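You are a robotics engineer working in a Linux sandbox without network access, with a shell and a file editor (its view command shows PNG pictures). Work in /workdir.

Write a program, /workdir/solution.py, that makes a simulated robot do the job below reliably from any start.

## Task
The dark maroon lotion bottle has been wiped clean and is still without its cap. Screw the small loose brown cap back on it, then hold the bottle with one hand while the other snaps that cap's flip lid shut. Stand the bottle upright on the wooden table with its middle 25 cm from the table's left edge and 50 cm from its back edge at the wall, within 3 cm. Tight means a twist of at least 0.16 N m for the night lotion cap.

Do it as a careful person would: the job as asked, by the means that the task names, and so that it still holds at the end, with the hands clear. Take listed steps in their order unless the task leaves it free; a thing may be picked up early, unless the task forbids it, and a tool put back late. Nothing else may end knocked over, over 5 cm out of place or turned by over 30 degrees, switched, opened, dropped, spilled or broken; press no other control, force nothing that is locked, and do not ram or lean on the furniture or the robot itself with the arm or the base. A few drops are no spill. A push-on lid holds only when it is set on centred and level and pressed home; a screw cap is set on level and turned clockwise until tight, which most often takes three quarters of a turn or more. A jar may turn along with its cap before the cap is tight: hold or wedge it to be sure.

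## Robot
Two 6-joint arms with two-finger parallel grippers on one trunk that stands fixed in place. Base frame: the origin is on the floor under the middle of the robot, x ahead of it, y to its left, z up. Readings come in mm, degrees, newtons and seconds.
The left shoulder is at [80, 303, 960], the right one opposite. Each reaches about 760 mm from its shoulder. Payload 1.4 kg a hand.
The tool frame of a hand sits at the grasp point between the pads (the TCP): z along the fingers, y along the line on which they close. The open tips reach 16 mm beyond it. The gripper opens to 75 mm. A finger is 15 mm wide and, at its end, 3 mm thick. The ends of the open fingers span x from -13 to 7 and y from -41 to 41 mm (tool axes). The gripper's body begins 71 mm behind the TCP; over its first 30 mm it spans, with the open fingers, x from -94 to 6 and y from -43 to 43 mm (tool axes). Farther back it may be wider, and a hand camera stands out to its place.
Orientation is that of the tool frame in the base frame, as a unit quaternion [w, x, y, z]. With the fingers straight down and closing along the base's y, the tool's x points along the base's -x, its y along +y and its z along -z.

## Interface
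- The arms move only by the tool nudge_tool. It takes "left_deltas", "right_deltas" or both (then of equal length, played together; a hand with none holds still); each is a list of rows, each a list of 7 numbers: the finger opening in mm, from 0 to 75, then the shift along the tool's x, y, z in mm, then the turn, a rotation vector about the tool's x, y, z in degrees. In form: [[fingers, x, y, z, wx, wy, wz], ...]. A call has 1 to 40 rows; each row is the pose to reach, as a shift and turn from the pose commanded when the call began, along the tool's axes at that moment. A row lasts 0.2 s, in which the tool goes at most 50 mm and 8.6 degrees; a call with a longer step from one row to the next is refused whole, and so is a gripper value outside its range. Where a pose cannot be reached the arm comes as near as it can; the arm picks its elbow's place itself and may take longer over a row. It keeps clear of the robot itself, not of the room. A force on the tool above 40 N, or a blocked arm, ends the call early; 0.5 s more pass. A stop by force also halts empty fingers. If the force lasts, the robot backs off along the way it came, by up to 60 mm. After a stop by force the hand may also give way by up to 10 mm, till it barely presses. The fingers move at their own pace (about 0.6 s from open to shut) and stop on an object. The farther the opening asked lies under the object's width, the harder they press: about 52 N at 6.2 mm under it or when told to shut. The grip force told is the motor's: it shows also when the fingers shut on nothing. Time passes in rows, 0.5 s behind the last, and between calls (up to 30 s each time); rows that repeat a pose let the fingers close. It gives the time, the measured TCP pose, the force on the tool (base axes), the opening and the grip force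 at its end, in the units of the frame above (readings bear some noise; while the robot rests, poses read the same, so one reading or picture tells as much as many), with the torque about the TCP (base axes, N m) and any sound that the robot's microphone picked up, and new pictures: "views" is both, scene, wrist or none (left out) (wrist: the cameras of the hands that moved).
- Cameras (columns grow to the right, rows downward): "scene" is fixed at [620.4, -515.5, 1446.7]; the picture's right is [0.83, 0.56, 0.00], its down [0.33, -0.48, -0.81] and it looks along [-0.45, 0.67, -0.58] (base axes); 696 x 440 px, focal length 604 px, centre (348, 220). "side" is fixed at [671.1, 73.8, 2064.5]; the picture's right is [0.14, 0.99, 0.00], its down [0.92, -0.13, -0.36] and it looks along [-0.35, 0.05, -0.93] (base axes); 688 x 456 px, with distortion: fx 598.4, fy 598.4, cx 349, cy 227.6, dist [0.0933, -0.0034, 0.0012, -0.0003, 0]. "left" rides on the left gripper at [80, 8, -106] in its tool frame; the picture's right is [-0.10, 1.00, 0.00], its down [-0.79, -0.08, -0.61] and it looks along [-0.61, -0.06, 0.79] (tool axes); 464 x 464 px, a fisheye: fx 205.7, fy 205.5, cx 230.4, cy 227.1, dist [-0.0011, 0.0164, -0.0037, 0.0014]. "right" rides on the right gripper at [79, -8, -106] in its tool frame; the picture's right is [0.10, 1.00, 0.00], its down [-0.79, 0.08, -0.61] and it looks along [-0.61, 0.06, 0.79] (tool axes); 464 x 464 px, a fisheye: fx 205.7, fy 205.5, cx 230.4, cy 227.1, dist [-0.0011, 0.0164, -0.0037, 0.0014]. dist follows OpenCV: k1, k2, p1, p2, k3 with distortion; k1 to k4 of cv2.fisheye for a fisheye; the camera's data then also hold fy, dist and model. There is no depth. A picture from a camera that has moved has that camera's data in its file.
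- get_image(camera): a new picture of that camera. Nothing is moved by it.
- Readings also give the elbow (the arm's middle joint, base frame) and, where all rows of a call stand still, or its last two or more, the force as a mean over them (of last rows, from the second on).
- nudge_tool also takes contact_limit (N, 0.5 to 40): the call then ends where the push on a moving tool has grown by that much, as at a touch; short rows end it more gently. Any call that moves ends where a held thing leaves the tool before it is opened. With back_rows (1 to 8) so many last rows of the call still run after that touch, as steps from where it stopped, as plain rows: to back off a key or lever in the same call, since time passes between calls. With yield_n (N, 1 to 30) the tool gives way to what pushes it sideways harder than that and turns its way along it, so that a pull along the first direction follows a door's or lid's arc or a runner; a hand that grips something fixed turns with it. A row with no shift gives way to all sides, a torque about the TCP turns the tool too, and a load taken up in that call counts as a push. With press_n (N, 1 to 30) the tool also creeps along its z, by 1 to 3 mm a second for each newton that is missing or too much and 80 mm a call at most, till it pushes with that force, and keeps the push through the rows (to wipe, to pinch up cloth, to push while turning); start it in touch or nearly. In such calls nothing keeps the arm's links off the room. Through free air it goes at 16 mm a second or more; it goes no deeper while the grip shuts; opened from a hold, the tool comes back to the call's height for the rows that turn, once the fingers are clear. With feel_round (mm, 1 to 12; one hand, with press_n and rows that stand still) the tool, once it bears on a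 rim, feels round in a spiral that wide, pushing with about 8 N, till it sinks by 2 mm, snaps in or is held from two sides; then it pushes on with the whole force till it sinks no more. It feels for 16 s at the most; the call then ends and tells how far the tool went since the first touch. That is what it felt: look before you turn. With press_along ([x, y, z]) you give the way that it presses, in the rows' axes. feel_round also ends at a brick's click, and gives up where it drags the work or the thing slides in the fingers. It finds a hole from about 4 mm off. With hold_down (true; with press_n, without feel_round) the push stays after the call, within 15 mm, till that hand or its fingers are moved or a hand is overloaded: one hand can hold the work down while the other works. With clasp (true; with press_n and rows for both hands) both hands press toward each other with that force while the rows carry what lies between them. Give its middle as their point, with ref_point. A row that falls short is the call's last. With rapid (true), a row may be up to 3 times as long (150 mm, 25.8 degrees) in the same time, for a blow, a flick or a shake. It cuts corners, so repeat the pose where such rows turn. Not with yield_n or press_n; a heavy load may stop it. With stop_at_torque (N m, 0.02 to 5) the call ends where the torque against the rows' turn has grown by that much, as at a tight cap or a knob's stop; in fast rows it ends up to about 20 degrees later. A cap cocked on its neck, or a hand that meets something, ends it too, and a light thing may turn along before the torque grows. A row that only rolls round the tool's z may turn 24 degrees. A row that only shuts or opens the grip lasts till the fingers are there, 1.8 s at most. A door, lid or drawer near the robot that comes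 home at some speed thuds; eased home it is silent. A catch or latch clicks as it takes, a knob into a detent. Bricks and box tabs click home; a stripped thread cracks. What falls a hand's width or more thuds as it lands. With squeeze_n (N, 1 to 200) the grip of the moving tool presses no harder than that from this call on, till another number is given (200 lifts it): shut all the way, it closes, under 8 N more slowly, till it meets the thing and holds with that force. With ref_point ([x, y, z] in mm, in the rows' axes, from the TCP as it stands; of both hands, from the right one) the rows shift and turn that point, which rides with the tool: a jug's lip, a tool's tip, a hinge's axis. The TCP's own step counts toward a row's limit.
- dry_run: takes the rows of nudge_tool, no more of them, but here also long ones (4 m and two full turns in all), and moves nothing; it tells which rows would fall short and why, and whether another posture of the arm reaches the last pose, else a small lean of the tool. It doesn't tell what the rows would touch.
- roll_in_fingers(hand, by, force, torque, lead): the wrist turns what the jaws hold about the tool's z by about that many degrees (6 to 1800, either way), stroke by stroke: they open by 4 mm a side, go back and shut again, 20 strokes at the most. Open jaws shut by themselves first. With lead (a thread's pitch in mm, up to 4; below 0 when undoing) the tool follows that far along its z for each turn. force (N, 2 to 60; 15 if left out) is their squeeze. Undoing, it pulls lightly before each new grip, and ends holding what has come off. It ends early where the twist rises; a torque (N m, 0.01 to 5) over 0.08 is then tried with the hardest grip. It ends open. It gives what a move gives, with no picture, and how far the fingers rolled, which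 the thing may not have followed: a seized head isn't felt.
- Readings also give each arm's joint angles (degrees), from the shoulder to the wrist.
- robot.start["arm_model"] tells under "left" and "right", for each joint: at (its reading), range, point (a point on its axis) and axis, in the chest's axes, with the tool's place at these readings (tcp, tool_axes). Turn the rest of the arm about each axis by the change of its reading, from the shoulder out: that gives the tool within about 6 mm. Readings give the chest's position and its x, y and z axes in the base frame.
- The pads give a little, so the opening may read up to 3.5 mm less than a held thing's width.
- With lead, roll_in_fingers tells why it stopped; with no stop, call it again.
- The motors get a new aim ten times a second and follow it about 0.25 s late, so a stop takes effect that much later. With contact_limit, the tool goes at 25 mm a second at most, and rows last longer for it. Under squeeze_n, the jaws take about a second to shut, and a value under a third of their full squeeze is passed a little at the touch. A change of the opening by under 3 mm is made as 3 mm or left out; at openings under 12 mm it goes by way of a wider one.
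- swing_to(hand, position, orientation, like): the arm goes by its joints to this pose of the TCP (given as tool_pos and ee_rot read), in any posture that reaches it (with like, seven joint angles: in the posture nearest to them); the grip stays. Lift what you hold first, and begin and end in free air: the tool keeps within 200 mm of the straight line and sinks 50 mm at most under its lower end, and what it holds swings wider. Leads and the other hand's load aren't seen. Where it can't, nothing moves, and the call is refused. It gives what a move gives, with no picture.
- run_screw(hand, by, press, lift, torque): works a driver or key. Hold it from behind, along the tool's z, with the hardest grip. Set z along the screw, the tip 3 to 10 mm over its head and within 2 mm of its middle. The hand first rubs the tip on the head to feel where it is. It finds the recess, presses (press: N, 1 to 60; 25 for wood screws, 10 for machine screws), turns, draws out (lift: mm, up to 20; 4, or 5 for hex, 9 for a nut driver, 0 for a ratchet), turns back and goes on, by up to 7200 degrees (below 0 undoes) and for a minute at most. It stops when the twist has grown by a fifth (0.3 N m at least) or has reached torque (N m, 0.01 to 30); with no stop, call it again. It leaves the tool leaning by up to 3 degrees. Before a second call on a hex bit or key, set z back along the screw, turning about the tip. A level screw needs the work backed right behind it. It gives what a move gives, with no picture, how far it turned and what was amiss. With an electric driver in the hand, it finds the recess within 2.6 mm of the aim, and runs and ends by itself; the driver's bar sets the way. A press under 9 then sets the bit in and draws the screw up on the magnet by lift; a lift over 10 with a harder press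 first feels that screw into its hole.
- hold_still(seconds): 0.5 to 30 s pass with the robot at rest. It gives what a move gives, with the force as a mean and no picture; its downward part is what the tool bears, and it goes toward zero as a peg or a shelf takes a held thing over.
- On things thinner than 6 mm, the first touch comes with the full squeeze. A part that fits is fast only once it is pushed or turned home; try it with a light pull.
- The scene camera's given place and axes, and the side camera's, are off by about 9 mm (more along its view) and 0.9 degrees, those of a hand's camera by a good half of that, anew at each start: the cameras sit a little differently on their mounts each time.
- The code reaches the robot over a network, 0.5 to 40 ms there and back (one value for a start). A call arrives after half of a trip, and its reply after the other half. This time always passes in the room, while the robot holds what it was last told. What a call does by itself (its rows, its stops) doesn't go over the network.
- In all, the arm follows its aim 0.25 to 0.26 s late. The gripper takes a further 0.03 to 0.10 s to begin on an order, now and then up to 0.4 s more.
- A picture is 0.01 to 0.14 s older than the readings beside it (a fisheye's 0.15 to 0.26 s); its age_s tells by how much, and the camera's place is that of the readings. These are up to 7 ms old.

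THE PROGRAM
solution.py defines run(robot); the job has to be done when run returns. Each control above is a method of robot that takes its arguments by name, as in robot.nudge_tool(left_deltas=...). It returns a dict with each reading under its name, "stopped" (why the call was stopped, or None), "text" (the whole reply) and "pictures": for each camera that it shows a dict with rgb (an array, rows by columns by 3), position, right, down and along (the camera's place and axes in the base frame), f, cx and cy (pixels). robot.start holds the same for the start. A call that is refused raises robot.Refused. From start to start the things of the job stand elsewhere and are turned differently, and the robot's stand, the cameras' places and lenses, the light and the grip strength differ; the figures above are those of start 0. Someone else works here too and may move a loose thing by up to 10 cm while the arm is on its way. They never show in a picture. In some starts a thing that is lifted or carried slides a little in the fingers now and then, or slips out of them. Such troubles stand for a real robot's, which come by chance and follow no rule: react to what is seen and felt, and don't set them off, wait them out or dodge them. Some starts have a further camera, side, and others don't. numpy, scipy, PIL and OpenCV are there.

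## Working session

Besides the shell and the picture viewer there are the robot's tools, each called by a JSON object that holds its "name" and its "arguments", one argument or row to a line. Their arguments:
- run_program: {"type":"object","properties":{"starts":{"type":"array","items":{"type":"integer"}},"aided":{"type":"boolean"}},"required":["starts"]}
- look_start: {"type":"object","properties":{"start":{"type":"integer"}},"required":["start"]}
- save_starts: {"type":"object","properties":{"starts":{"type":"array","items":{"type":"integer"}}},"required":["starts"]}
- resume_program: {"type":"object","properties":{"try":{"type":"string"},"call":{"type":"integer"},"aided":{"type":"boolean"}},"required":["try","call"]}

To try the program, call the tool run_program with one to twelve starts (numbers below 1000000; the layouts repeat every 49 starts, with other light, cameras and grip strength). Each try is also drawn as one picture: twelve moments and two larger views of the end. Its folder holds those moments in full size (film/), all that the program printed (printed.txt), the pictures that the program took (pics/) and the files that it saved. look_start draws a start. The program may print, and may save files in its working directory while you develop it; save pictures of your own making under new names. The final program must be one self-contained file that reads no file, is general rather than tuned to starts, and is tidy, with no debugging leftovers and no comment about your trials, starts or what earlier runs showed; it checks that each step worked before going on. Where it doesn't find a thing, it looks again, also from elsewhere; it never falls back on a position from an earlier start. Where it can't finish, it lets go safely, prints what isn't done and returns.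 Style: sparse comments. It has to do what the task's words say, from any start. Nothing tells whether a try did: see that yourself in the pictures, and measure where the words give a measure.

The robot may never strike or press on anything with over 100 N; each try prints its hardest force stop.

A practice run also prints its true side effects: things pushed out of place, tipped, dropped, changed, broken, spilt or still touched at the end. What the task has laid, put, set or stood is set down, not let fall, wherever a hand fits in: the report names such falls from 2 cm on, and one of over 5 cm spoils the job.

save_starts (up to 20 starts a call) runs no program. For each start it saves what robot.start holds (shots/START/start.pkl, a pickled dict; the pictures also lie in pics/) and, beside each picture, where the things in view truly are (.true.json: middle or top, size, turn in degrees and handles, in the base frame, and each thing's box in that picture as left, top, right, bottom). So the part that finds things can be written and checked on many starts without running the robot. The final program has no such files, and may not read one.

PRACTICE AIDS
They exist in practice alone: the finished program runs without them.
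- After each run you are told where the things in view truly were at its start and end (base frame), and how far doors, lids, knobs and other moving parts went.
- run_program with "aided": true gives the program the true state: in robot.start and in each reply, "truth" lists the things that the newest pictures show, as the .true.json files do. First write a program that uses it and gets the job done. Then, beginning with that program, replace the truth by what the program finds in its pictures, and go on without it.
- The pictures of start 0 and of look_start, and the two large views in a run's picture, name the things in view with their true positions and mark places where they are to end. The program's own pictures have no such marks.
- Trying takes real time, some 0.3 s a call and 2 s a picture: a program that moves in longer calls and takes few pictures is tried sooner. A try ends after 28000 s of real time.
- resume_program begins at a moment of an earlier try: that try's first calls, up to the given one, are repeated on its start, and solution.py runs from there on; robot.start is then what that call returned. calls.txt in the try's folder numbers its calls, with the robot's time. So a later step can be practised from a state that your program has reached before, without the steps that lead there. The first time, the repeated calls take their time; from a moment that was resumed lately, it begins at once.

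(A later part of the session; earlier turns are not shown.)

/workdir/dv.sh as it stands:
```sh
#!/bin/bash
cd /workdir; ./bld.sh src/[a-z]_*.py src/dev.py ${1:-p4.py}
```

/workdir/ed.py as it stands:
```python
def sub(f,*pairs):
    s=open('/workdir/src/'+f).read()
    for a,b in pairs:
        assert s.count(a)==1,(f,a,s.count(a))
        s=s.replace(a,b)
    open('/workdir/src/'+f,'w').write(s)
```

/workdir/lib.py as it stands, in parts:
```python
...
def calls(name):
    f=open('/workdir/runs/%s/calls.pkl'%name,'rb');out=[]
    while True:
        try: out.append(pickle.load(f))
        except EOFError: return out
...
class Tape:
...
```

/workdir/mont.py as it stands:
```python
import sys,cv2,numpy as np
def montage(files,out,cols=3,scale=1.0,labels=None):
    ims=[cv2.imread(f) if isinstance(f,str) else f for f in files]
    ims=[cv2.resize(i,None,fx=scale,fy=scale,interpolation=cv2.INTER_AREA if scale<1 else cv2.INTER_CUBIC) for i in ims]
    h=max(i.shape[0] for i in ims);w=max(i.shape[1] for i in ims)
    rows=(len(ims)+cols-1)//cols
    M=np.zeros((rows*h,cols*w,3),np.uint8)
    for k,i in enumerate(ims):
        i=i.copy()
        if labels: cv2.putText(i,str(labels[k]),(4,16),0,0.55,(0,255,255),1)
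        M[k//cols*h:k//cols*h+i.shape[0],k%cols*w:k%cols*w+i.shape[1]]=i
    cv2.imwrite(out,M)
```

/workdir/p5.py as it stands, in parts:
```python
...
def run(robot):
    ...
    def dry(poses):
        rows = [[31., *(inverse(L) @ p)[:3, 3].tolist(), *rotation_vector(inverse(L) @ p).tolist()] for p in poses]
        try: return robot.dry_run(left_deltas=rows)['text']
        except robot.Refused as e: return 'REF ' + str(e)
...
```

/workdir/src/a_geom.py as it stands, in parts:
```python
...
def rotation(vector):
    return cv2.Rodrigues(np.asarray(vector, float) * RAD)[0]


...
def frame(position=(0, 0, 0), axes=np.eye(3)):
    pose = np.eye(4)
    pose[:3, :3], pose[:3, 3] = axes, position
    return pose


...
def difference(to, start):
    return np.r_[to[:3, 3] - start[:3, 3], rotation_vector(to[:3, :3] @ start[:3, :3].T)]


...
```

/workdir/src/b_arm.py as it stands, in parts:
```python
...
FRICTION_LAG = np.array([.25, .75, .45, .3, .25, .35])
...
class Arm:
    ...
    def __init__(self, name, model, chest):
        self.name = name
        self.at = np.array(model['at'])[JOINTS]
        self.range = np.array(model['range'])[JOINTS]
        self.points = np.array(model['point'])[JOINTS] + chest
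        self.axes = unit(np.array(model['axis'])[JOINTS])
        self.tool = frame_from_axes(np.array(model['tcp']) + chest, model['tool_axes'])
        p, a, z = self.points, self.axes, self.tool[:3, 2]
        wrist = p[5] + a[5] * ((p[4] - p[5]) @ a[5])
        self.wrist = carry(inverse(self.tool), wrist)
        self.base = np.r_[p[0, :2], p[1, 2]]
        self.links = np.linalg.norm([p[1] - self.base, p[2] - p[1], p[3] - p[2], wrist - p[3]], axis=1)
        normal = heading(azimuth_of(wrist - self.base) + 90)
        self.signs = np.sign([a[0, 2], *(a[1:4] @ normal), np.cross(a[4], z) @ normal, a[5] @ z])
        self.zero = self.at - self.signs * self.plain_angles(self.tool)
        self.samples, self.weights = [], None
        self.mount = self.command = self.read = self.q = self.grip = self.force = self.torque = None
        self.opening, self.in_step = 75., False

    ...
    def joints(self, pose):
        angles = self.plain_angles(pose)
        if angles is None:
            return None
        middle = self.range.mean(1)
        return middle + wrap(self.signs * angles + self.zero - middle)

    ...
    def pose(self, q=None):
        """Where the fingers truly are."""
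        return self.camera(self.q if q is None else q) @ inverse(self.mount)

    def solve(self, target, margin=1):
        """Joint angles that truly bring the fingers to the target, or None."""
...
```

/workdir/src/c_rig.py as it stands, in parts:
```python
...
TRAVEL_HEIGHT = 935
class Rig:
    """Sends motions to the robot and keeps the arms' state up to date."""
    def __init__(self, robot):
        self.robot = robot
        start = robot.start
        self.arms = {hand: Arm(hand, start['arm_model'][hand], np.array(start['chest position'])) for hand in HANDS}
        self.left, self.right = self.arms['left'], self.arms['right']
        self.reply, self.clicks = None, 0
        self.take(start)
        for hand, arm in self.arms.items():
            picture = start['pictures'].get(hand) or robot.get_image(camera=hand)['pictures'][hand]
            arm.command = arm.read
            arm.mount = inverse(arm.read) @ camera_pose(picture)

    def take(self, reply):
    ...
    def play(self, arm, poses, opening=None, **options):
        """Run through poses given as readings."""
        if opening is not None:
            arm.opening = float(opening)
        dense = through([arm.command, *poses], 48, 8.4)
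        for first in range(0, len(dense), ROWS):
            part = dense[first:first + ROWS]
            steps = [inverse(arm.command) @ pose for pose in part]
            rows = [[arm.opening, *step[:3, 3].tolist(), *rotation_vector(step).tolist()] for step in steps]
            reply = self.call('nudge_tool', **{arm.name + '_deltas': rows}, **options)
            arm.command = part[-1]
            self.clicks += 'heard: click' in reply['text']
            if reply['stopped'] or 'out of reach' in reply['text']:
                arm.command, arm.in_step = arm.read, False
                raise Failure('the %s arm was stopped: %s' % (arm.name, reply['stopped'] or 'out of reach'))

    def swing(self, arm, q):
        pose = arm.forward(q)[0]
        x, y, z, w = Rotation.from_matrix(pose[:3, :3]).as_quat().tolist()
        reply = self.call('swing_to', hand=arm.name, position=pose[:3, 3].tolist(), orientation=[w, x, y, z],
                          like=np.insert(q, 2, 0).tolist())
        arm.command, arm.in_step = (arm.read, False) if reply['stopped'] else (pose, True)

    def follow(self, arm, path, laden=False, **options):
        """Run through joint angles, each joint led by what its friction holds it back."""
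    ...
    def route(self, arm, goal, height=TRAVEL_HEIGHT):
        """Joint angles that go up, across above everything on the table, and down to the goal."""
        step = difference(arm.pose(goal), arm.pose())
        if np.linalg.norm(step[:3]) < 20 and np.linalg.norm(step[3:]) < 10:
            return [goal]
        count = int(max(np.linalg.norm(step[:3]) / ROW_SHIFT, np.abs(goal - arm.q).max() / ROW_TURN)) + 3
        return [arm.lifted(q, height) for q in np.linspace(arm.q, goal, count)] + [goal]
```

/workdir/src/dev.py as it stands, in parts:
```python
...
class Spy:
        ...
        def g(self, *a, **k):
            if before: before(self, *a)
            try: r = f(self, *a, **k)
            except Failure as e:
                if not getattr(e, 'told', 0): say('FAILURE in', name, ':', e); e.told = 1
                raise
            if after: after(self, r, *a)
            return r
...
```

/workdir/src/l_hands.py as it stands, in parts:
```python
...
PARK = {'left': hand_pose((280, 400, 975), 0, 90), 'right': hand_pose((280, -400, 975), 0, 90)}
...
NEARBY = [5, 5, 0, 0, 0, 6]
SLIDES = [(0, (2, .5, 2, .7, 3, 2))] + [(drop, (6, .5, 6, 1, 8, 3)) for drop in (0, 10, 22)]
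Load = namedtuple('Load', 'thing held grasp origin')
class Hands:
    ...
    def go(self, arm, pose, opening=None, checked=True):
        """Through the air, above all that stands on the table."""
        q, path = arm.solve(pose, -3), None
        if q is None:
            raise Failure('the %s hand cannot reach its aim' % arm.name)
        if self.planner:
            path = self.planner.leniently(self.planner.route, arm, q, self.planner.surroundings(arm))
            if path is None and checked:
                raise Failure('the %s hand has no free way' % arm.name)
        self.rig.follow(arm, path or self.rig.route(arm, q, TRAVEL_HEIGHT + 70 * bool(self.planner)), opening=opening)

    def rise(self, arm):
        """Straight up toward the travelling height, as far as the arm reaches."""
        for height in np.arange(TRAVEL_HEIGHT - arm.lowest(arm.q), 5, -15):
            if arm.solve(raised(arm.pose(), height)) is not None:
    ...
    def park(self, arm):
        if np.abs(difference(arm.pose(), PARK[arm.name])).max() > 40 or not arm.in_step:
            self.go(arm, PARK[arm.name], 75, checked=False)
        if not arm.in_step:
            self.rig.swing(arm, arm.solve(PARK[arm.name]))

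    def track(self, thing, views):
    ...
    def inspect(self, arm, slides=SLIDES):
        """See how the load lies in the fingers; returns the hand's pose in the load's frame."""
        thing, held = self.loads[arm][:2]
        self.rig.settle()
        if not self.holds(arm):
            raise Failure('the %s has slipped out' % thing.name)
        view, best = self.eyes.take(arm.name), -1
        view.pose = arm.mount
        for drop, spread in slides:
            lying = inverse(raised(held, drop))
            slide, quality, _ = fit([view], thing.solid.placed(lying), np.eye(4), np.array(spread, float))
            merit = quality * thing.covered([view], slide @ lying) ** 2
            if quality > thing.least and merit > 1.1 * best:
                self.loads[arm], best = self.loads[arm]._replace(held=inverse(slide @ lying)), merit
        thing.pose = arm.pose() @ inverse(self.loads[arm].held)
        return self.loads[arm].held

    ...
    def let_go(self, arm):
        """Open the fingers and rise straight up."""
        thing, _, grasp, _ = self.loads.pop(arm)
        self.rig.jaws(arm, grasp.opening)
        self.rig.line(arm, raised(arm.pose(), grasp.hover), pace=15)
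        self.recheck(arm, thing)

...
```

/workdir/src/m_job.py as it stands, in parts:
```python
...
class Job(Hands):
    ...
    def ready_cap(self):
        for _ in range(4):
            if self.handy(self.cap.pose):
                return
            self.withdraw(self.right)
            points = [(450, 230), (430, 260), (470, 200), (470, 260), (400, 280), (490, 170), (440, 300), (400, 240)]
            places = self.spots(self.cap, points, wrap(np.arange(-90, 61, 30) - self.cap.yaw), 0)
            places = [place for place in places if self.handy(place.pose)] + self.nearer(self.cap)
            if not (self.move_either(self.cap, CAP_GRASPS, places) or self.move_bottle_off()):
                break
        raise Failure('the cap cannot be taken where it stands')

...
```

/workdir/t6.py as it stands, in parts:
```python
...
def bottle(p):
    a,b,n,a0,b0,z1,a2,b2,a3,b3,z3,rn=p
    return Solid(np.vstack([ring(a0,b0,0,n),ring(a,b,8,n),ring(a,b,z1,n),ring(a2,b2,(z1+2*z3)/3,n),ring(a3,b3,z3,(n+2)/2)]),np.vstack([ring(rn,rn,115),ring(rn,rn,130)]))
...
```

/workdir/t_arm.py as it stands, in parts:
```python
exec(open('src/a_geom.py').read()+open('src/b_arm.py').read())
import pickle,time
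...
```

View /workdir/v/a.png

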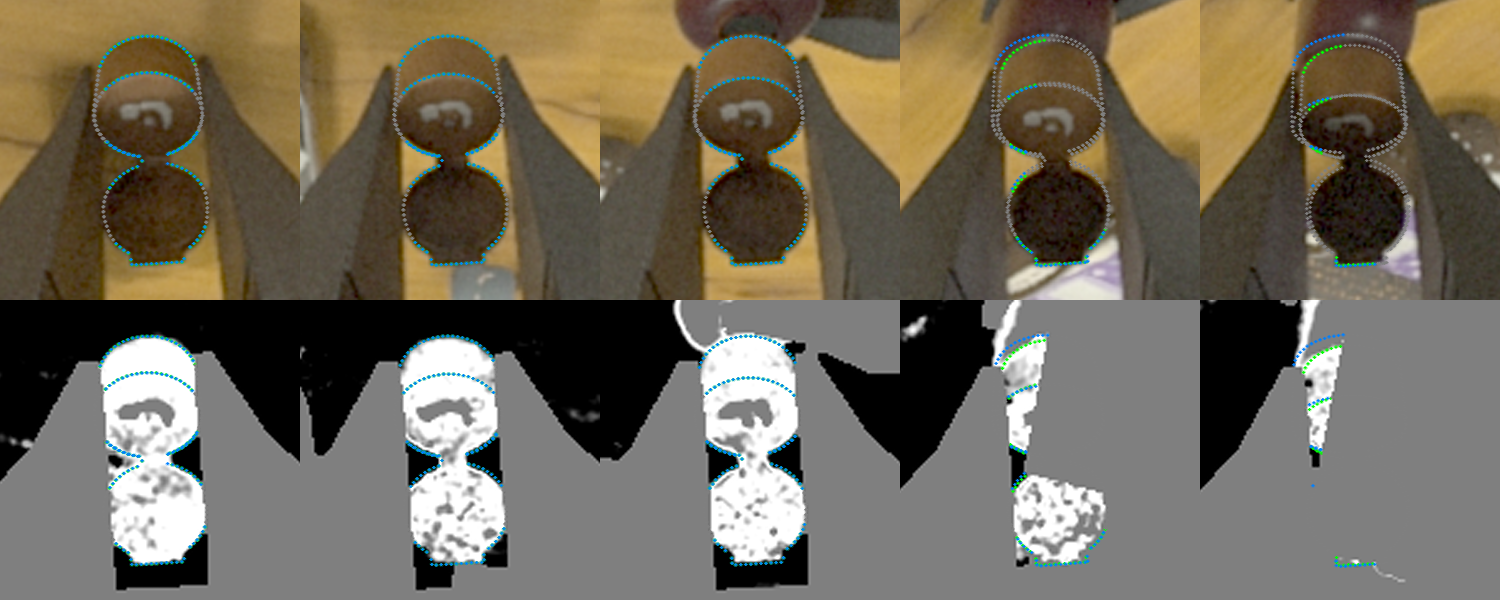

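```bash
cd /workdir && export OMP_NUM_THREADS=1 OPENBLAS_NUM_THREADS=1; cat > t25.py <<'E'
from lib import *
t=Tape(sys.argv[1]);g=Rig(t);A=g.arms[sys.argv[2]];cmd=A.command;a,b,k=map(int,sys.argv[3:6]);c=0
for i,(n,kw,r) in enumerate(t.C[1:b],1):
    if 'left_tool_pos' in r: g.take(r)
    if n=='swing_to' and kw['hand']==A.name: w,x,y,z=kw['orientation'];cmd=frame(kw['position'],Rotation.from_quat([x,y,z,w]).as_matrix())
    if n=='nudge_tool' and A.name+'_deltas' in kw:
        row=kw[A.name+'_deltas'][-1];cmd=cmd@frame(row[1:4],rotation(row[4:]));c+=1
        txt=[l for l in r['text'].split('\n') if l.strip() and not l.startswith(('left_','right_','chest','t:')) and 'allow a turn' not in l]
        if r['stopped']: cmd=A.read
        if i>=a and (c%k==0 or txt): print(i,cmd[:3,3].round(),difference(A.read,cmd),'dq',A.q-A.joints(cmd),A.force.round(),txt)
E
python3 t25.py 024_start132 left 100 430 9; python3 t25.py 024_start132 left 228 262 1
```

```text
116 [479. 262. 787.] [ 1.7 -0.8  5.2  0.1 -0.5  0.3] dq [ 0.1 -0.7 -0.1  0.3  0.1  0.4] [-1.  1.  2.] []
143 [402.  84. 922.] [-1.   1.9 -8.8  0.4  1.2  0.5] dq [-0.2  1.   0.5 -0.3 -0.2  0.3] [-0.  1. -2.] []
156 [403.  83. 876.] [-3.7  1.7 14.7 -0.6  0.2  0.6] dq [-0.2 -1.8 -0.5  2.3 -0.6  0.5] [-3.  2.  5.] []
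173 [402.  86. 903.] [ 0.2 -3.9 -2.7 -1.   0.6 -0.4] dq [-0.   0.6 -0.3 -0.4 -1.2 -0.3] [ 5. -2.  0.] []
190 [402.  87. 880.] [ 2.  -2.4 19.3 -1.2 -1.4  0.3] dq [ 0.  -2.  -1.4  1.6 -0.3  0.3] [-2.  0.  7.] []
201 [411.  95. 891.] [ -7.9 -11.6   4.1  -3.4   1.4  -0.9] dq [ 0.4 -1.   0.4 -0.1 -3.6 -0.2] [-5.  2. -1.] []
222 [403.  93. 875.] [ 7.1 -3.3 25.3 -1.1 -2.7 -0.2] dq [ 0.1 -2.3 -2.2  1.6  0.7 -0.1] [ 2. -3. 12.] []
235 [406.  89. 881.] [ 6.1 -4.2 21.5 -0.7 -2.6  0.1] dq [ 0.4 -1.8 -1.9  1.3  1.   0.2] [ 0. -2.  9.] []
239 [407.  88. 882.] [ 8.2 -5.6 21.2 -1.9 -2.8  3.7] dq [ 0.4 -1.5 -2.2  1.5  1.6  3.8] [-0. -2.  8.] ['the right forearm leant on something, up to 6 N']
246 [472. 263. 760.] [-1.7  0.4 10.5 -0.2 -0.8  1.8] dq [ 0.  -1.9  0.6  1.4  0.2  2. ] [ 1. -1.  6.] []
261 [476. 266. 759.] [-2.   3.9  7.   0.1 -1.   2.7] dq [-0.6 -2.3  2.5 -1.1  0.2  2.1] [0. 0. 2.] []
286 [403.  89. 880.] [ 2.2 -1.7 19.2 -1.8 -0.9  2.3] dq [-0.4 -2.2 -0.9  1.6 -1.1  2. ] [ 3. -1.  8.] []
295 [408.  84. 882.] [-5.1  1.3 10.1 -0.8  0.7  2.7] dq [-0.4 -1.7  0.5  1.4 -0.8  2.4] [-5.  2.  2.] []
306 [402.  83. 877.] [-0.9  1.6 14.6 -0.3 -0.3  3.1] dq [-0.4 -1.5 -1.   2.   0.1  2.7] [0. 0. 6.] []
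315 [401.  81. 888.] [0.3 2.8 4.7 0.7 0.3 3.1] dq [-0.3  0.4 -1.7  1.8  0.6  2.8] [ 4. -3.  4.] []
324 [401.  85. 950.] [-0.5  0.7 -5.4  0.4  0.7  1.7] dq [-0.1  0.9 -0.1 -0.  -0.   1.6] [ 0.  1. -2.] []
337 [403.  86. 889.] [-1.1  0.7  3.7 -0.4 -0.1  2.8] dq [-0.2 -1.1  1.  -0.1 -0.1  2.5] [-1.  1.  0.] []
346 [402.  85. 888.] [-1.1  0.8  3.7 -0.4 -0.1  2.6] dq [-0.4 -0.8  0.5  0.1 -0.2  2.3] [-1.  0.  1.] []
355 [400.  84. 896.] [ 0.4  1.3 -2.4  0.5  0.2  3.1] dq [-0.2  0.8 -0.7  0.3  0.4  2.8] [ 5. -3.  0.] []
364 [401.  85. 895.] [ 0.1  0.5 -0.5 -0.2 -0.1  0.9] dq [-0.1 -0.1  0.2 -0.3 -0.1  0.8] [-1.  2.  0.] []
377 [403.  85. 889.] [ 0.   1.8  3.4 -0.4 -0.1  4. ] dq [-0.3 -1.2  1.1 -0.2 -0.2  3.7] [-4.  1.  0.] []
386 [404.  86. 949.] [-2.2  0.6 -6.4  0.4  0.7  1.6] dq [ 0.1  0.1  1.3 -0.6  0.1  1.7] [-1.  0. -3.] []
394 [397.  82. 895.] [ 3.3  0.8 19.9 -1.  -1.2  2.8] dq [-0.5 -2.1 -1.3  1.9 -0.2  2.3] [ 3. -1.  9.] ['heard: click']
403 [405.  81. 930.] [-3.   1.1  4.3 -0.5 -0.3  1.7] dq [ 0.  -1.2  0.8  0.   0.3  1.7] [-4.  3. -2.] []
424 [300. 470. 849.] [-9.9 -3.1  0.4  0.2 -0.4  1.2] dq [-0.6 -2.5  2.8 -0.9  0.1  0.6] [3. 2. 2.] []
229 [400.  93. 855.] [ 9.8 -4.4 44.1 -1.7 -4.5 -0.5] dq [ 0.2 -4.7 -2.8  2.8  1.2 -0.4] [-2.  1. 18.] []
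230 [404.  88. 879.] [ 5.7 -1.  21.3 -0.9 -2.6  0.6] dq [ 0.  -2.2 -1.3  1.2  0.9  0.6] [-1.  1.  8.] []
231 [405.  91. 879.] [ 5.2 -2.8 21.3 -0.5 -2.3  0.1] dq [ 0.3 -1.8 -2.1  1.8  1.   0.3] [ 1. -2.  8.] []
232 [407.  89. 890.] [ 3.4 -1.8 12.  -0.1 -1.4  0.2] dq [ 0.2 -0.8 -1.4  1.1  0.8  0.4] [-2. -0.  5.] []
233 [406.  90. 880.] [ 5.5 -3.6 21.2 -0.5 -2.1  0. ] dq [ 0.3 -1.5 -2.4  2.   0.9  0.2] [ 2. -4. 10.] []
234 [408.  89. 890.] [ 4.2 -2.4 12.1  0.1 -1.6  0.3] dq [ 0.4 -0.6 -1.7  1.2  1.1  0.4] [ 0. -3.  6.] []
235 [406.  89. 881.] [ 6.1 -4.2 21.5 -0.7 -2.6  0.1] dq [ 0.4 -1.8 -1.9  1.3  1.   0.2] [ 0. -2.  9.] []
236 [407.  88. 886.] [ 5.9 -3.5 16.7 -0.4 -2.3  0.2] dq [ 0.4 -1.3 -1.6  0.8  1.1  0.2] [ 1. -2.  8.] []
237 [407.  88. 881.] [ 7.3 -4.7 21.1 -0.6 -2.8  0.4] dq [ 0.5 -1.6 -2.1  1.2  1.3  0.4] [ 1. -1.  8.] []
238 [407.  87. 887.] [ 7.2 -3.8 16.4 -0.8 -2.3  0.3] dq [ 0.2 -1.2 -1.6  0.4  0.8  0.1] [-2. -1.  8.] []
239 [407.  88. 882.] [ 8.2 -5.6 21.2 -1.9 -2.8  3.7] dq [ 0.4 -1.5 -2.2  1.5  1.6  3.8] [-0. -2.  8.] ['the right forearm leant on something, up to 6 N']
242 [406.  86. 895.] [ 1.8 -0.4  6.3 -0.8 -1.   2.1] dq [-0.1 -0.5 -0.6  0.9  0.   2.2] [-3.  2. -0.] []
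243 [407.  88. 924.] [-1.3  2.  -5.3  0.6  0.4  2. ] dq [ 0.   0.9 -0.2  1.   0.3  2.3] [-0.  0. -3.] []
244 [404.  86. 920.] [ 1.2  1.7 -1.8  0.3  0.   2.3] dq [-0.1  0.9 -0.9  1.3  0.3  2.4] [ 4. -3.  1.] []
245 [480. 263. 770.] [-3.2  0.3  7.  -0.  -1.1  2.2] dq [ 0.2 -1.7  1.2  0.6  0.6  2.6] [0. 0. 2.] []
246 [472. 263. 760.] [-1.7  0.4 10.5 -0.2 -0.8  1.8] dq [ 0.  -1.9  0.6  1.4  0.2  2. ] [ 1. -1.  6.] []
247 [478. 263. 756.] [-7.6  1.1 13.4 -0.3  0.1  1.8] dq [ 0.  -2.8  1.2  2.6  0.1  2.1] [-6.  1.  7.] []
248 [470. 264. 770.] [-0.5 -0.4  1.9 -0.2 -0.7  1.8] dq [ 0.1 -0.4  0.2  0.5  0.3  2.1] [ 5.  0. -1.] []
249 [470. 264. 770.] [ 1.9 -0.3  2.  -0.4 -1.2  1.7] dq [ 0.  -0.4  0.3 -0.2  0.2  1.9] [ 5. -1. -1.] []
250 [474. 264. 961.] [-6.5  1.1 -6.2  0.   1.   1.7] dq [ 0.  -0.1  1.3  0.6  0.2  2. ] [-4.  2. -3.] []
251 [287. 405. 971.] [-9.4 -3.4  0.5  0.3 -0.1  2.2] dq [-0.2 -2.2  2.1 -0.1  0.4  2. ] [ 2. -1.  0.] []
252 [472. 261. 833.] [-7.6  3.3  4.2 -0.  -0.3  2. ] dq [-0.5 -2.5  3.2 -1.   0.1  1.5] [-4.  0.  0.] []
255 [468. 270. 787.] [-3.3  1.2  6.3  0.1 -0.8  1.7] dq [-0.2 -2.2  2.3 -0.9  0.2  1.5] [ 0. -0.  2.] []
258 [467. 269. 759.] [-3.   1.5  6.9 -0.1 -0.8  1.7] dq [-0.3 -2.2  2.3 -0.8 -0.1  1.4] [1. 1. 2.] []
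261 [476. 266. 759.] [-2.   3.9  7.   0.1 -1.   2.7] dq [-0.6 -2.3  2.5 -1.1  0.2  2.1] [0. 0. 2.] []
```

```bash
cd /workdir && export OMP_NUM_THREADS=1 OPENBLAS_NUM_THREADS=1; python3 - <<'E'
from lib import *
C=calls('024_start132')
for i in (238,239,242): print(i,np.round(C[i][1].get('left_deltas'),1).tolist(),C[i][2]['stopped'],C[i][2]['t'],[l for l in C[i][2]['text'].split('\n') if not l.startswith(('right_','chest'))])
import collections,re
K=collections.Counter()
for p in glob.glob('runs/02[1-4]*/log.txt'):
    for l in open(p):
        if '   |' in l: K[re.sub(r'[-\d.]+','#',l.split('|')[1].strip())[:170]]+=1
for k,v in K.most_common(): print(v,k)
E
```

```text
238 [[0.0, -2.9, -1.4, -4.6, 3.1, -0.4, 5.2], [0.0, -2.9, -1.4, -4.6, 3.1, -0.4, 5.2]] None 272.6 ['t: 272.6', 'left_tool_pos: [414.7, 83.6, 903.2]', 'left_ee_rot: [0.261, -0.096, 0.96, -0.008]', 'left_ft_force: [-1.9, -0.9, 7.6]', 'left_ft_torque: [0.12, 0.18, 0.08]', 'left_grip_width: 29.5', 'left_finger_force: 59.2', 'left_joint angles: [34.8, 18.4, 0.0, 102.5, 34.5, 108.4, 42.2]', 'left_elbow: [145.2, 240.9, 1209.9]', "left joints allow a turn about the tool's z of: [0.0, -70.0]"]
239 [[0.0, 2.9, 0.5, 3.8, 2.1, 0.6, 5.6], [0.0, 2.9, 0.5, 3.8, 2.1, 0.6, 5.6]] None 273.5 ['t: 273.5', 'left_tool_pos: [414.8, 81.9, 903.3]', 'left_ee_rot: [0.261, -0.075, 0.962, -0.016]', 'left_ft_force: [-0.1, -2.5, 7.9]', 'left_ft_torque: [0.26, 0.26, 0.37]', 'left_grip_width: 29.5', 'left_finger_force: 58.7', 'left_joint angles: [34.6, 18.2, 0.0, 102.9, 33.5, 107.1, 39.7]', 'left_elbow: [143.9, 242.1, 1211.0]', "left joints allow a turn about the tool's z of: [0.0, -80.0]", 'the right forearm leant on something, up to 6 N']
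242 [[0.0, -6.9, -3.8, -6.2, -1.7, -1.2, -5.1], [0.0, -13.7, -7.6, -12.4, -3.4, -2.4, -10.2], [0.0, -12.3, -6.6, -12.3, -6.6, -2.5, -16.3], [0.0, -10.9, -5.5, -12.1, -9.8, -2.5, -22.3], [0.0, -9.4, -4.4, -12.0, -13.0, -2.5, -28.3], [0.0, -8.0, -3.4, -12.0, -16.2, -2.5, -34.4], [0.0, -6.5, -2.4, -12.1, -19.4, -2.5, -40.4], [0.0, -5.1, -1.4, -12.2, -22.6, -2.6, -46.4], [0.0, -5.1, -1.4, -12.2, -22.6, -2.6, -46.4]] None 277.0 ['t: 277.0', 'left_tool_pos: [407.3, 86.1, 901.6]', 'left_ee_rot: [0.228, -0.479, 0.844, 0.081]', 'left_ft_force: [-2.9, 2.3, -0.1]', 'left_ft_torque: [-0.02, 0.01, -0.01]', 'left_grip_width: 29.5', 'left_finger_force: 59.2', 'left_joint angles: [37.1, 28.5, 0.0, 86.6, 62.9, 117.9, 95.7]', 'left_elbow: [176.0, 211.9, 1192.0]', "left joints allow a turn about the tool's z of: [220.0, -20.0]"]
232 stops so far: #, the hardest at # N
18 heard: click
1 stopped in row # (right hand): the force on the tool passed its limit at # N (the readings are from after the stop); the commanded pose is now the measured one
1 the right forearm leant on something, up to # N
1 stopped in row # (right hand): the held thing left the tool; the commanded pose is now the measured one
```

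```bash
cd /workdir && export OMP_NUM_THREADS=1 OPENBLAS_NUM_THREADS=1; python3 - <<'E'
from ed import sub
sub('l_hands.py',("SLIDES = [(0, (2, .5, 2, .7, 3, 2))] + [(drop, (6, .5, 6, 1, 8, 3)) for drop in (0, 10, 22)]",
"SLIDES = [(0, (.4, .3, .4, .2, .3, .5)), (0, (2, .5, 2, .7, 3, 2))] + [(drop, (6, .5, 6, 1, 8, 3)) for drop in (0, 10, 22)]"),
("        view.pose = arm.mount\n","        view.pose, view.free = arm.mount, view.unmasked\n"),
('''        self.rig.follow(arm, path or self.rig.route(arm, q, TRAVEL_HEIGHT + 70 * bool(self.planner)), opening=opening)
''','''        self.rig.follow(arm, path or self.rig.route(arm, q, TRAVEL_HEIGHT + 70 * bool(self.planner)), opening=opening)
        if self.rig.astray(arm):
            with suppress(Failure):
                self.rig.swing(arm, q)
'''),
('''        if np.abs(difference(arm.pose(), PARK[arm.name])).max() > 40 or not arm.in_step:
            self.go(arm, PARK[arm.name], 75, checked=False)
        if not arm.in_step:
            self.rig.swing(arm, arm.solve(PARK[arm.name]))
''','''        if np.abs(difference(arm.pose(), PARK[arm.name])).max() > 40:
            self.go(arm, PARK[arm.name], 75, checked=False)
'''))
sub('c_rig.py',("                arm.command, arm.in_step = arm.read, False\n","                arm.command = arm.read\n"),
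("        arm.command, arm.in_step = (arm.read, False) if reply['stopped'] else (pose, True)\n",
'''        arm.command, arm.anchored = (arm.read, False) if reply['stopped'] else (pose, True)

    def astray(self, arm):
        """Whether the robot's aim may differ from the one kept here; only a swing sets it outright."""
        q = arm.joints(arm.command)
        return not arm.anchored or q is None or (np.abs(q - arm.q) > 2 * FRICTION_LAG + .6).any()
'''),("                arm.command = arm.read\n                raise","                arm.command, arm.anchored = arm.read, False\n                raise"))
sub('b_arm.py',("self.in_step","self.anchored"))
sub('m_job.py',('''        for _ in range(4):
            if self.right in self.loads:
                self.let_go(self.right)
                self.park(self.right)
            if np.linalg.norm(self.bottle.place - self.goal) < 10:
''','''        for allowed in 8, 10, 12, 15, 15:
            if self.right in self.loads:
                self.let_go(self.right)
                self.park(self.right)
            if np.linalg.norm(self.bottle.place - self.goal) < allowed:
'''))
E
grep -n "in_step" src/*.py; grep -n "swing_to" runs/024_start107/calls.txt | head; ./dv.sh
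```

```text
2:2 3.7 s swing_to
6:6 8.2 s swing_to
```

{"name": "run_program", "arguments": {
  "starts": [132,99,114,115,116,117,118,119,120,121],
  "aided": true
}}

```text
start 132: the program ran to its end; ended at 345 s after 277 calls; force stops 0; side effects: none; picture: runs/025_start132/film.png
truly, at the start (base frame, mm): night lotion bottle middle [401.0, 84.0, 815.0], turned -150.0 degrees; night lotion flip lid middle [224.0, 224.0, 783.0], turned to 100.0 degrees (shut 0.0, open 150.0); wooden table top [585.0, 189.0, 750.0], turned -45.0 degrees; night lotion cap middle [209.0, 209.0, 759.0], turned -45.0 degrees; elbow rub flip lid middle [513.0, 543.0, 893.0], turned to -0.0 degrees (shut 0.0, open 150.0); elbow rub cap middle [513.0, 543.0, 880.0], turned -49.0 degrees; hand lotion flip lid middle [580.0, 497.0, 880.0], turned to -0.0 degrees (shut 0.0, open 150.0); hand lotion cap middle [581.0, 497.0, 868.0], turned -45.0 degrees; elbow rub bottle middle [513.0, 543.0, 815.0], turned -49.0 degrees; hand lotion bottle middle [581.0, 497.0, 809.0], turned -45.0 degrees; foot talc flip lid middle [639.0, 450.0, 862.0], turned to -0.0 degrees (shut 0.0, open 150.0); foot talc cap middle [639.0, 450.0, 849.0], turned -48.0 degrees
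truly, at the end (base frame, mm): night lotion bottle middle [322.0, 466.0, 815.0], turned 156.0 degrees; night lotion flip lid middle [322.0, 465.0, 893.0], turned to -0.0 degrees (shut 0.0, open 150.0); wooden table top [585.0, 189.0, 750.0], turned -45.0 degrees; night lotion cap middle [322.0, 466.0, 880.0], turned -35.0 degrees; elbow rub flip lid middle [513.0, 543.0, 893.0], turned to -0.0 degrees (shut 0.0, open 150.0); elbow rub cap middle [513.0, 543.0, 880.0], turned -49.0 degrees; elbow rub bottle middle [513.0, 543.0, 815.0], turned -49.0 degrees; hand lotion flip lid middle [580.0, 497.0, 880.0], turned to -0.0 degrees (shut 0.0, open 150.0); hand lotion cap middle [581.0, 497.0, 868.0], turned -45.0 degrees; hand lotion bottle middle [581.0, 497.0, 809.0], turned -45.0 degrees; foot talc flip lid middle [639.0, 450.0, 862.0], turned to -0.0 degrees (shut 0.0, open 150.0); foot talc cap middle [639.0, 450.0, 849.0], turned -48.0 degrees; foot talc bottle middle [639.0, 450.0, 800.0], turned -48.0 degrees
truly, parts that move: night lotion flip lid turns from 0 (shut) to 150 (open) degrees: 100 at the start, -0 to 100.4 on the way, -0 at the end; elbow rub flip lid turns from 0 (shut) to 150 (open) degrees: -0 at the start, -0 to -0 on the way, -0 at the end; hand lotion flip lid turns from 0 (shut) to 150 (open) degrees: -0 at the start, -0 to -0 on the way, -0 at the end; foot talc flip lid turns from 0 (shut) to 150 (open) degrees: -0 at the start, -0 to -0 on the way, -0 at the end
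Done.

start 99: the program ran to its end; ended at 348 s after 283 calls; force stops 0; side effects: none; picture: runs/025_start99/film.png
truly, at the start (base frame, mm): night lotion bottle middle [325.0, -48.0, 815.0], turned -164.0 degrees; night lotion flip lid middle [321.0, 70.0, 783.0], turned to 100.0 degrees (shut 0.0, open 150.0); wooden table top [497.0, -280.0, 750.0], turned -90.0 degrees; night lotion cap middle [300.0, 70.0, 759.0], turned -90.0 degrees; crumpled wet wipe middle [544.0, -326.0, 762.0], its own corners [[478.0, -287.0, 778.0], [510.0, -363.0, 753.0], [580.0, -380.0, 770.0], [569.0, -283.0, 753.0]], 54% lying open
truly, at the end (base frame, mm): night lotion bottle middle [496.0, 103.0, 815.0], turned 154.0 degrees; night lotion flip lid middle [496.0, 103.0, 893.0], turned to -0.0 degrees (shut 0.0, open 150.0); wooden table top [497.0, -280.0, 750.0], turned -90.0 degrees; crumpled wet wipe middle [544.0, -326.0, 762.0], its own corners [[478.0, -287.0, 778.0], [510.0, -363.0, 753.0], [580.0, -380.0, 770.0], [569.0, -283.0, 753.0]], 54% lying open; fresh wet wipe middle [589.0, -441.0, 760.0], its own corners [[514.0, -423.0, 760.0], [514.0, -460.0, 760.0], [664.0, -460.0, 760.0], [664.0, -422.0, 760.0]], 65% lying open; night lotion cap middle [496.0, 103.0, 880.0], turned -40.0 degrees; pack of wet wipes middle [590.0, -442.0, 759.0]; plastic basket middle [623.0, -394.0, 788.0], turned -90.0 degrees; folded wet wipe middle [658.0, -320.0, 755.0], its own corners [[625.0, -282.0, 753.0], [624.0, -282.0, 753.0], [625.0, -283.0, 754.0], [626.0, -283.0, 754.0]], 27% lying open
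truly, parts that move: night lotion flip lid turns from 0 (shut) to 150 (open) degrees: 100 at the start, -0 to 100.4 on the way, -0 at the end; elbow rub flip lid turns from 0 (shut) to 150 (open) degrees: -0 at the start, -0 to -0 on the way, -0 at the end; hand lotion flip lid turns from 0 (shut) to 150 (open) degrees: -0 at the start, -0 to -0 on the way, -0 at the end; foot talc flip lid turns from 0 (shut) to 150 (open) degrees: -0 at the start, -0 to -0 on the way, -0 at the end
Done.

start 114: the program ran to its end; ended at 162 s after 114 calls; force stops 0; side effects: none; picture: runs/025_start114/film.png
truly, at the start (base frame, mm): night lotion bottle middle [417.0, 26.0, 815.0], turned 77.0 degrees; night lotion flip lid middle [421.0, 151.0, 783.0], turned to 100.0 degrees (shut 0.0, open 150.0); wooden table top [597.0, -280.0, 750.0], turned -90.0 degrees; night lotion cap middle [400.0, 151.0, 759.0], turned -90.0 degrees
truly, at the end (base frame, mm): night lotion bottle middle [391.0, 101.0, 815.0], turned 155.0 degrees; night lotion flip lid middle [463.0, 225.0, 783.0], turned to 100.0 degrees (shut 0.0, open 150.0); wooden table top [597.0, -280.0, 750.0], turned -90.0 degrees; night lotion cap middle [445.0, 235.0, 759.0], turned -119.0 degrees; crumpled wet wipe middle [644.0, -326.0, 762.0], its own corners [[578.0, -287.0, 778.0], [610.0, -363.0, 753.0], [680.0, -380.0, 770.0], [669.0, -283.0, 753.0]], 54% lying open
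truly, parts that move: night lotion flip lid turns from 0 (shut) to 150 (open) degrees: 100 at the start, 100 to 100 on the way, 100 at the end; elbow rub flip lid turns from 0 (shut) to 150 (open) degrees: -0 at the start, -0 to -0 on the way, -0 at the end; hand lotion flip lid turns from 0 (shut) to 150 (open) degrees: -0 at the start, -0 to -0 on the way, -0 at the end; foot talc flip lid turns from 0 (shut) to 150 (open) degrees: -0 at the start, -0 to -0 on the way, -0 at the end
Trouble: the right hand cannot reach its aim
Trouble: the right hand cannot reach its aim
Trouble: the right hand cannot reach its aim
Trouble: the right hand cannot reach its aim
Trouble: the right hand cannot reach its aim
Trouble: the right hand cannot reach its aim
Not done: screwing the cap on; snapping the lid shut; standing the bottle in its place

start 115: the program ran to its end; ended at 354 s after 280 calls; force stops 0; side effects: none; picture: runs/025_start115/film.png
truly, at the start (base frame, mm): night lotion bottle middle [610.0, -165.0, 815.0], turned 12.0 degrees; night lotion flip lid middle [502.0, -50.0, 783.0], turned to 100.0 degrees (shut 0.0, open 150.0); wooden table top [547.0, -330.0, 750.0], turned -90.0 degrees; night lotion cap middle [481.0, -50.0, 759.0], turned -90.0 degrees; crumpled wet wipe middle [594.0, -376.0, 762.0], its own corners [[528.0, -337.0, 778.0], [560.0, -413.0, 753.0], [630.0, -430.0, 770.0], [619.0, -333.0, 753.0]], 54% lying open
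truly, at the end (base frame, mm): night lotion bottle middle [553.0, 51.0, 815.0], turned -22.0 degrees; night lotion flip lid middle [553.0, 51.0, 893.0], turned to -0.0 degrees (shut 0.0, open 150.0); wooden table top [547.0, -330.0, 750.0], turned -90.0 degrees; crumpled wet wipe middle [594.0, -376.0, 762.0], its own corners [[528.0, -337.0, 778.0], [560.0, -413.0, 753.0], [630.0, -430.0, 770.0], [619.0, -333.0, 753.0]], 54% lying open; fresh wet wipe middle [639.0, -491.0, 760.0], its own corners [[564.0, -473.0, 760.0], [564.0, -510.0, 760.0], [714.0, -510.0, 760.0], [714.0, -472.0, 760.0]], 65% lying open; pack of wet wipes middle [640.0, -492.0, 759.0]; plastic basket middle [673.0, -444.0, 788.0], turned -90.0 degrees
truly, parts that move: night lotion flip lid turns from 0 (shut) to 150 (open) degrees: 100 at the start, -0 to 100.4 on the way, -0 at the end; elbow rub flip lid turns from 0 (shut) to 150 (open) degrees: -0 at the start, -0 to -0 on the way, -0 at the end; hand lotion flip lid turns from 0 (shut) to 150 (open) degrees: -0 at the start, -0 to -0 on the way, -0 at the end; foot talc flip lid turns from 0 (shut) to 150 (open) degrees: -0 at the start, -0 to -0 on the way, -0 at the end
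Done.

start 116: the program ran to its end; ended at 345 s after 276 calls; force stops 0; side effects: none; picture: runs/025_start116/film.png
truly, at the start (base frame, mm): night lotion bottle middle [463.0, -209.0, 815.0], turned 175.0 degrees; night lotion flip lid middle [383.0, -50.0, 783.0], turned to 100.0 degrees (shut 0.0, open 150.0); wooden table top [498.0, -330.0, 750.0], turned -90.0 degrees; night lotion cap middle [362.0, -50.0, 759.0], turned -90.0 degrees; crumpled wet wipe middle [544.0, -376.0, 762.0], its own corners [[478.0, -337.0, 778.0], [510.0, -413.0, 753.0], [580.0, -430.0, 770.0], [569.0, -333.0, 753.0]], 54% lying open; plastic basket middle [623.0, -443.0, 788.0], turned -90.0 degrees; fresh wet wipe middle [590.0, -491.0, 760.0], its own corners [[514.0, -472.0, 760.0], [515.0, -510.0, 760.0], [665.0, -510.0, 760.0], [664.0, -472.0, 760.0]], 65% lying open; pack of wet wipes middle [590.0, -492.0, 759.0]; folded wet wipe middle [658.0, -370.0, 755.0], its own corners [[625.0, -332.0, 753.0], [624.0, -332.0, 753.0], [625.0, -333.0, 754.0], [626.0, -332.0, 754.0]], 27% lying open
truly, at the end (base frame, mm): night lotion bottle middle [502.0, 50.0, 815.0], turned 154.0 degrees; night lotion flip lid middle [502.0, 50.0, 893.0], turned to -0.0 degrees (shut 0.0, open 150.0); wooden table top [498.0, -330.0, 750.0], turned -90.0 degrees; crumpled wet wipe middle [544.0, -376.0, 762.0], its own corners [[478.0, -337.0, 778.0], [510.0, -413.0, 753.0], [580.0, -430.0, 770.0], [569.0, -333.0, 753.0]], 54% lying open; fresh wet wipe middle [590.0, -491.0, 760.0], its own corners [[514.0, -472.0, 760.0], [515.0, -510.0, 760.0], [665.0, -510.0, 760.0], [664.0, -472.0, 760.0]], 65% lying open; pack of wet wipes middle [590.0, -492.0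, 759.0]; plastic basket middle [623.0, -443.0, 788.0], turned -90.0 degrees; night lotion cap middle [502.0, 50.0, 880.0], turned -52.0 degrees; folded wet wipe middle [658.0, -370.0, 755.0], its own corners [[625.0, -332.0, 753.0], [624.0, -332.0, 753.0], [625.0, -333.0, 754.0], [626.0, -332.0, 754.0]], 27% lying open
truly, parts that move: night lotion flip lid turns from 0 (shut) to 150 (open) degrees: 100 at the start, -0 to 100.4 on the way, -0 at the end; elbow rub flip lid turns from 0 (shut) to 150 (open) degrees: -0 at the start, -0 to -0 on the way, -0 at the end; hand lotion flip lid turns from 0 (shut) to 150 (open) degrees: -0 at the start, -0 to -0 on the way, -0 at the end; foot talc flip lid turns from 0 (shut) to 150 (open) degrees: -0 at the start, -0 to -0 on the way, -0 at the end
Done.

start 117: the program ran to its end; ended at 354 s after 282 calls; force stops 0; side effects: none; picture: runs/025_start117/film.png
truly, at the start (base frame, mm): night lotion bottle middle [598.0, -147.0, 815.0], turned -129.0 degrees; night lotion flip lid middle [562.0, -50.0, 783.0], turned to 100.0 degrees (shut 0.0, open 150.0); wooden table top [597.0, -330.0, 750.0], turned -90.0 degrees; night lotion cap middle [541.0, -50.0, 759.0], turned -90.0 degrees
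truly, at the end (base frame, mm): night lotion bottle middle [604.0, 50.0, 815.0], turned 157.0 degrees; night lotion flip lid middle [604.0, 50.0, 893.0], turned to -0.0 degrees (shut 0.0, open 150.0); wooden table top [597.0, -330.0, 750.0], turned -90.0 degrees; crumpled wet wipe middle [644.0, -376.0, 762.0], its own corners [[578.0, -337.0, 778.0], [610.0, -413.0, 753.0], [680.0, -430.0, 770.0], [669.0, -333.0, 753.0]], 54% lying open
truly, parts that move: night lotion flip lid turns from 0 (shut) to 150 (open) degrees: 100 at the start, -0 to 100.4 on the way, -0 at the end; elbow rub flip lid turns from 0 (shut) to 150 (open) degrees: -0 at the start, -0 to -0 on the way, -0 at the end; hand lotion flip lid turns from 0 (shut) to 150 (open) degrees: -0 at the start, -0 to -0 on the way, -0 at the end; foot talc flip lid turns from 0 (shut) to 150 (open) degrees: -0 at the start, -0 to -0 on the way, -0 at the end
Done.

start 118: the program ran to its end; ended at 339 s after 282 calls; force stops 0; side effects: none; picture: runs/025_start118/film.png
truly, at the start (base frame, mm): night lotion bottle middle [486.0, -81.0, 815.0], turned -134.0 degrees; night lotion flip lid middle [371.0, 123.0, 783.0], turned to 100.0 degrees (shut 0.0, open 150.0); wooden table top [547.0, -330.0, 750.0], turned -90.0 degrees; night lotion cap middle [350.0, 123.0, 759.0], turned -90.0 degrees; crumpled wet wipe middle [594.0, -376.0, 762.0], its own corners [[528.0, -337.0, 778.0], [560.0, -413.0, 753.0], [630.0, -430.0, 770.0], [619.0, -333.0, 753.0]], 54% lying open; fresh wet wipe middle [639.0, -491.0, 760.0], its own corners [[564.0, -473.0, 760.0], [564.0, -510.0, 760.0], [714.0, -510.0, 760.0], [714.0, -472.0, 760.0]], 65% lying open; pack of wet wipes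 middle [640.0, -492.0, 759.0]
truly, at the end (base frame, mm): night lotion bottle middle [552.0, 54.0, 815.0], turned 155.0 degrees; night lotion flip lid middle [552.0, 53.0, 893.0], turned to -0.0 degrees (shut 0.0, open 150.0); wooden table top [547.0, -330.0, 750.0], turned -90.0 degrees; crumpled wet wipe middle [594.0, -376.0, 762.0], its own corners [[528.0, -337.0, 778.0], [560.0, -413.0, 753.0], [630.0, -430.0, 770.0], [619.0, -333.0, 753.0]], 54% lying open; fresh wet wipe middle [639.0, -491.0, 760.0], its own corners [[564.0, -473.0, 760.0], [564.0, -510.0, 760.0], [714.0, -510.0, 760.0], [714.0, -472.0, 760.0]], 65% lying open; pack of wet wipes middle [640.0, -492.0, 759.0]; night lotion cap middle [552.0, 54.0, 880.0], turned -49.0 degrees
truly, parts that move: night lotion flip lid turns from 0 (shut) to 150 (open) degrees: 100 at the start, -0 to 100.4 on the way, -0 at the end; elbow rub flip lid turns from 0 (shut) to 150 (open) degrees: -0 at the start, -0 to -0 on the way, -0 at the end; hand lotion flip lid turns from 0 (shut) to 150 (open) degrees: -0 at the start, -0 to -0 on the way, -0 at the end; foot talc flip lid turns from 0 (shut) to 150 (open) degrees: -0 at the start, -0 to -0 on the way, -0 at the end
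Done.

start 119: the program ran to its end; ended at 434 s after 350 calls; force stops 0; side effects: none; picture: runs/025_start119/film.png
truly, at the start (base frame, mm): night lotion bottle middle [637.0, -143.0, 815.0], turned -57.0 degrees; night lotion flip lid middle [550.0, -103.0, 783.0], turned to 100.0 degrees (shut 0.0, open 150.0); wooden table top [830.0, 198.0, 750.0], turned 0.0 degrees; elbow rub flip lid middle [529.0, 327.0, 893.0], turned to -0.0 degrees (shut 0.0, open 150.0); elbow rub cap middle [529.0, 327.0, 880.0], turned -4.0 degrees; night lotion cap middle [550.0, -124.0, 759.0], turned 0.0 degrees; elbow rub bottle middle [529.0, 327.0, 815.0], turned -4.0 degrees; hand lotion flip lid middle [609.0, 342.0, 880.0], turned to -0.0 degrees (shut 0.0, open 150.0); hand lotion cap middle [609.0, 342.0, 868.0], turned 0.0 degrees; hand lotion bottle middle [609.0, 342.0, 809.0], turned 0.0 degrees
truly, at the end (base frame, mm): night lotion bottle middle [446.0, 203.0, 815.0], turned -25.0 degrees; night lotion flip lid middle [446.0, 202.0, 893.0], turned to -0.0 degrees (shut 0.0, open 150.0); wooden table top [830.0, 198.0, 750.0], turned 0.0 degrees; elbow rub flip lid middle [529.0, 327.0, 893.0], turned to -0.0 degrees (shut 0.0, open 150.0); elbow rub cap middle [529.0, 327.0, 880.0], turned -4.0 degrees; night lotion cap middle [446.0, 203.0, 880.0], turned -32.0 degrees; elbow rub bottle middle [529.0, 327.0, 815.0], turned -4.0 degrees; hand lotion flip lid middle [609.0, 342.0, 880.0], turned to -0.0 degrees (shut 0.0, open 150.0); hand lotion cap middle [609.0, 342.0, 868.0], turned 0.0 degrees; hand lotion bottle middle [609.0, 342.0, 809.0], turned 0.0 degrees; foot talc flip lid middle [684.0, 351.0, 862.0], turned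 to -0.0 degrees (shut 0.0, open 150.0); foot talc cap middle [684.0, 351.0, 849.0], turned -3.0 degrees; foot talc bottle middle [684.0, 351.0, 800.0], turned -3.0 degrees
truly, parts that move: night lotion flip lid turns from 0 (shut) to 150 (open) degrees: 100 at the start, -0 to 100.5 on the way, -0 at the end; elbow rub flip lid turns from 0 (shut) to 150 (open) degrees: -0 at the start, -0 to -0 on the way, -0 at the end; hand lotion flip lid turns from 0 (shut) to 150 (open) degrees: -0 at the start, -0 to -0 on the way, -0 at the end; foot talc flip lid turns from 0 (shut) to 150 (open) degrees: -0 at the start, -0 to -0 on the way, -0 at the end
Done.

start 120: the program ran to its end; ended at 357 s after 280 calls; force stops 0; side effects: none; picture: runs/025_start120/film.png
truly, at the start (base frame, mm): night lotion bottle middle [453.0, -217.0, 815.0], turned 40.0 degrees; night lotion flip lid middle [432.0, 0.0, 783.0], turned to 100.0 degrees (shut 0.0, open 150.0); wooden table top [547.0, -280.0, 750.0], turned -90.0 degrees; night lotion cap middle [411.0, 0.0, 759.0], turned -90.0 degrees; crumpled wet wipe middle [594.0, -326.0, 762.0], its own corners [[528.0, -287.0, 778.0], [560.0, -363.0, 753.0], [630.0, -380.0, 770.0], [619.0, -283.0, 753.0]], 54% lying open
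truly, at the end (base frame, mm): night lotion bottle middle [554.0, 103.0, 815.0], turned -27.0 degrees; night lotion flip lid middle [553.0, 102.0, 893.0], turned to -0.0 degrees (shut 0.0, open 150.0); wooden table top [547.0, -280.0, 750.0], turned -90.0 degrees; crumpled wet wipe middle [594.0, -326.0, 762.0], its own corners [[528.0, -287.0, 778.0], [560.0, -363.0, 753.0], [630.0, -380.0, 770.0], [619.0, -283.0, 753.0]], 54% lying open; night lotion cap middle [554.0, 103.0, 880.0], turned -42.0 degrees; fresh wet wipe middle [639.0, -441.0, 760.0], its own corners [[564.0, -423.0, 760.0], [564.0, -460.0, 760.0], [714.0, -460.0, 760.0], [714.0, -422.0, 760.0]], 65% lying open; pack of wet wipes middle [640.0, -442.0, 759.0]; plastic basket middle [673.0, -394.0, 788.0], turned -90.0 degrees
truly, parts that move: night lotion flip lid turns from 0 (shut) to 150 (open) degrees: 100 at the start, -0 to 100.4 on the way, -0 at the end; elbow rub flip lid turns from 0 (shut) to 150 (open) degrees: -0 at the start, -0 to -0 on the way, -0 at the end; hand lotion flip lid turns from 0 (shut) to 150 (open) degrees: -0 at the start, -0 to -0 on the way, -0 at the end; foot talc flip lid turns from 0 (shut) to 150 (open) degrees: -0 at the start, -0 to -0 on the way, -0 at the end
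Done.

start 121: the program ran to its end; ended at 355 s after 284 calls; force stops 0; side effects: none; picture: runs/025_start121/film.png
truly, at the start (base frame, mm): night lotion bottle middle [436.0, -181.0, 815.0], turned 166.0 degrees; night lotion flip lid middle [302.0, -50.0, 783.0], turned to 100.0 degrees (shut 0.0, open 150.0); wooden table top [547.0, -330.0, 750.0], turned -90.0 degrees; night lotion cap middle [281.0, -50.0, 759.0], turned -90.0 degrees; crumpled wet wipe middle [594.0, -376.0, 762.0], its own corners [[528.0, -337.0, 778.0], [560.0, -413.0, 753.0], [630.0, -430.0, 770.0], [619.0, -333.0, 753.0]], 54% lying open
truly, at the end (base frame, mm): night lotion bottle middle [548.0, 51.0, 815.0], turned 153.0 degrees; night lotion flip lid middle [548.0, 50.0, 893.0], turned to -0.0 degrees (shut 0.0, open 150.0); wooden table top [547.0, -330.0, 750.0], turned -90.0 degrees; crumpled wet wipe middle [594.0, -376.0, 762.0], its own corners [[528.0, -337.0, 778.0], [560.0, -413.0, 753.0], [630.0, -430.0, 770.0], [619.0, -333.0, 753.0]], 54% lying open; fresh wet wipe middle [639.0, -491.0, 760.0], its own corners [[564.0, -473.0, 760.0], [564.0, -510.0, 760.0], [714.0, -510.0, 760.0], [714.0, -472.0, 760.0]], 65% lying open; pack of wet wipes middle [640.0, -492.0, 759.0]
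truly, parts that move: night lotion flip lid turns from 0 (shut) to 150 (open) degrees: 100 at the start, -0 to 100.4 on the way, -0 at the end; elbow rub flip lid turns from 0 (shut) to 150 (open) degrees: -0 at the start, -0 to -0 on the way, -0 at the end; hand lotion flip lid turns from 0 (shut) to 150 (open) degrees: -0 at the start, -0 to -0 on the way, -0 at the end; foot talc flip lid turns from 0 (shut) to 150 (open) degrees: -0 at the start, -0 to -0 on the way, -0 at the end
Done.
```

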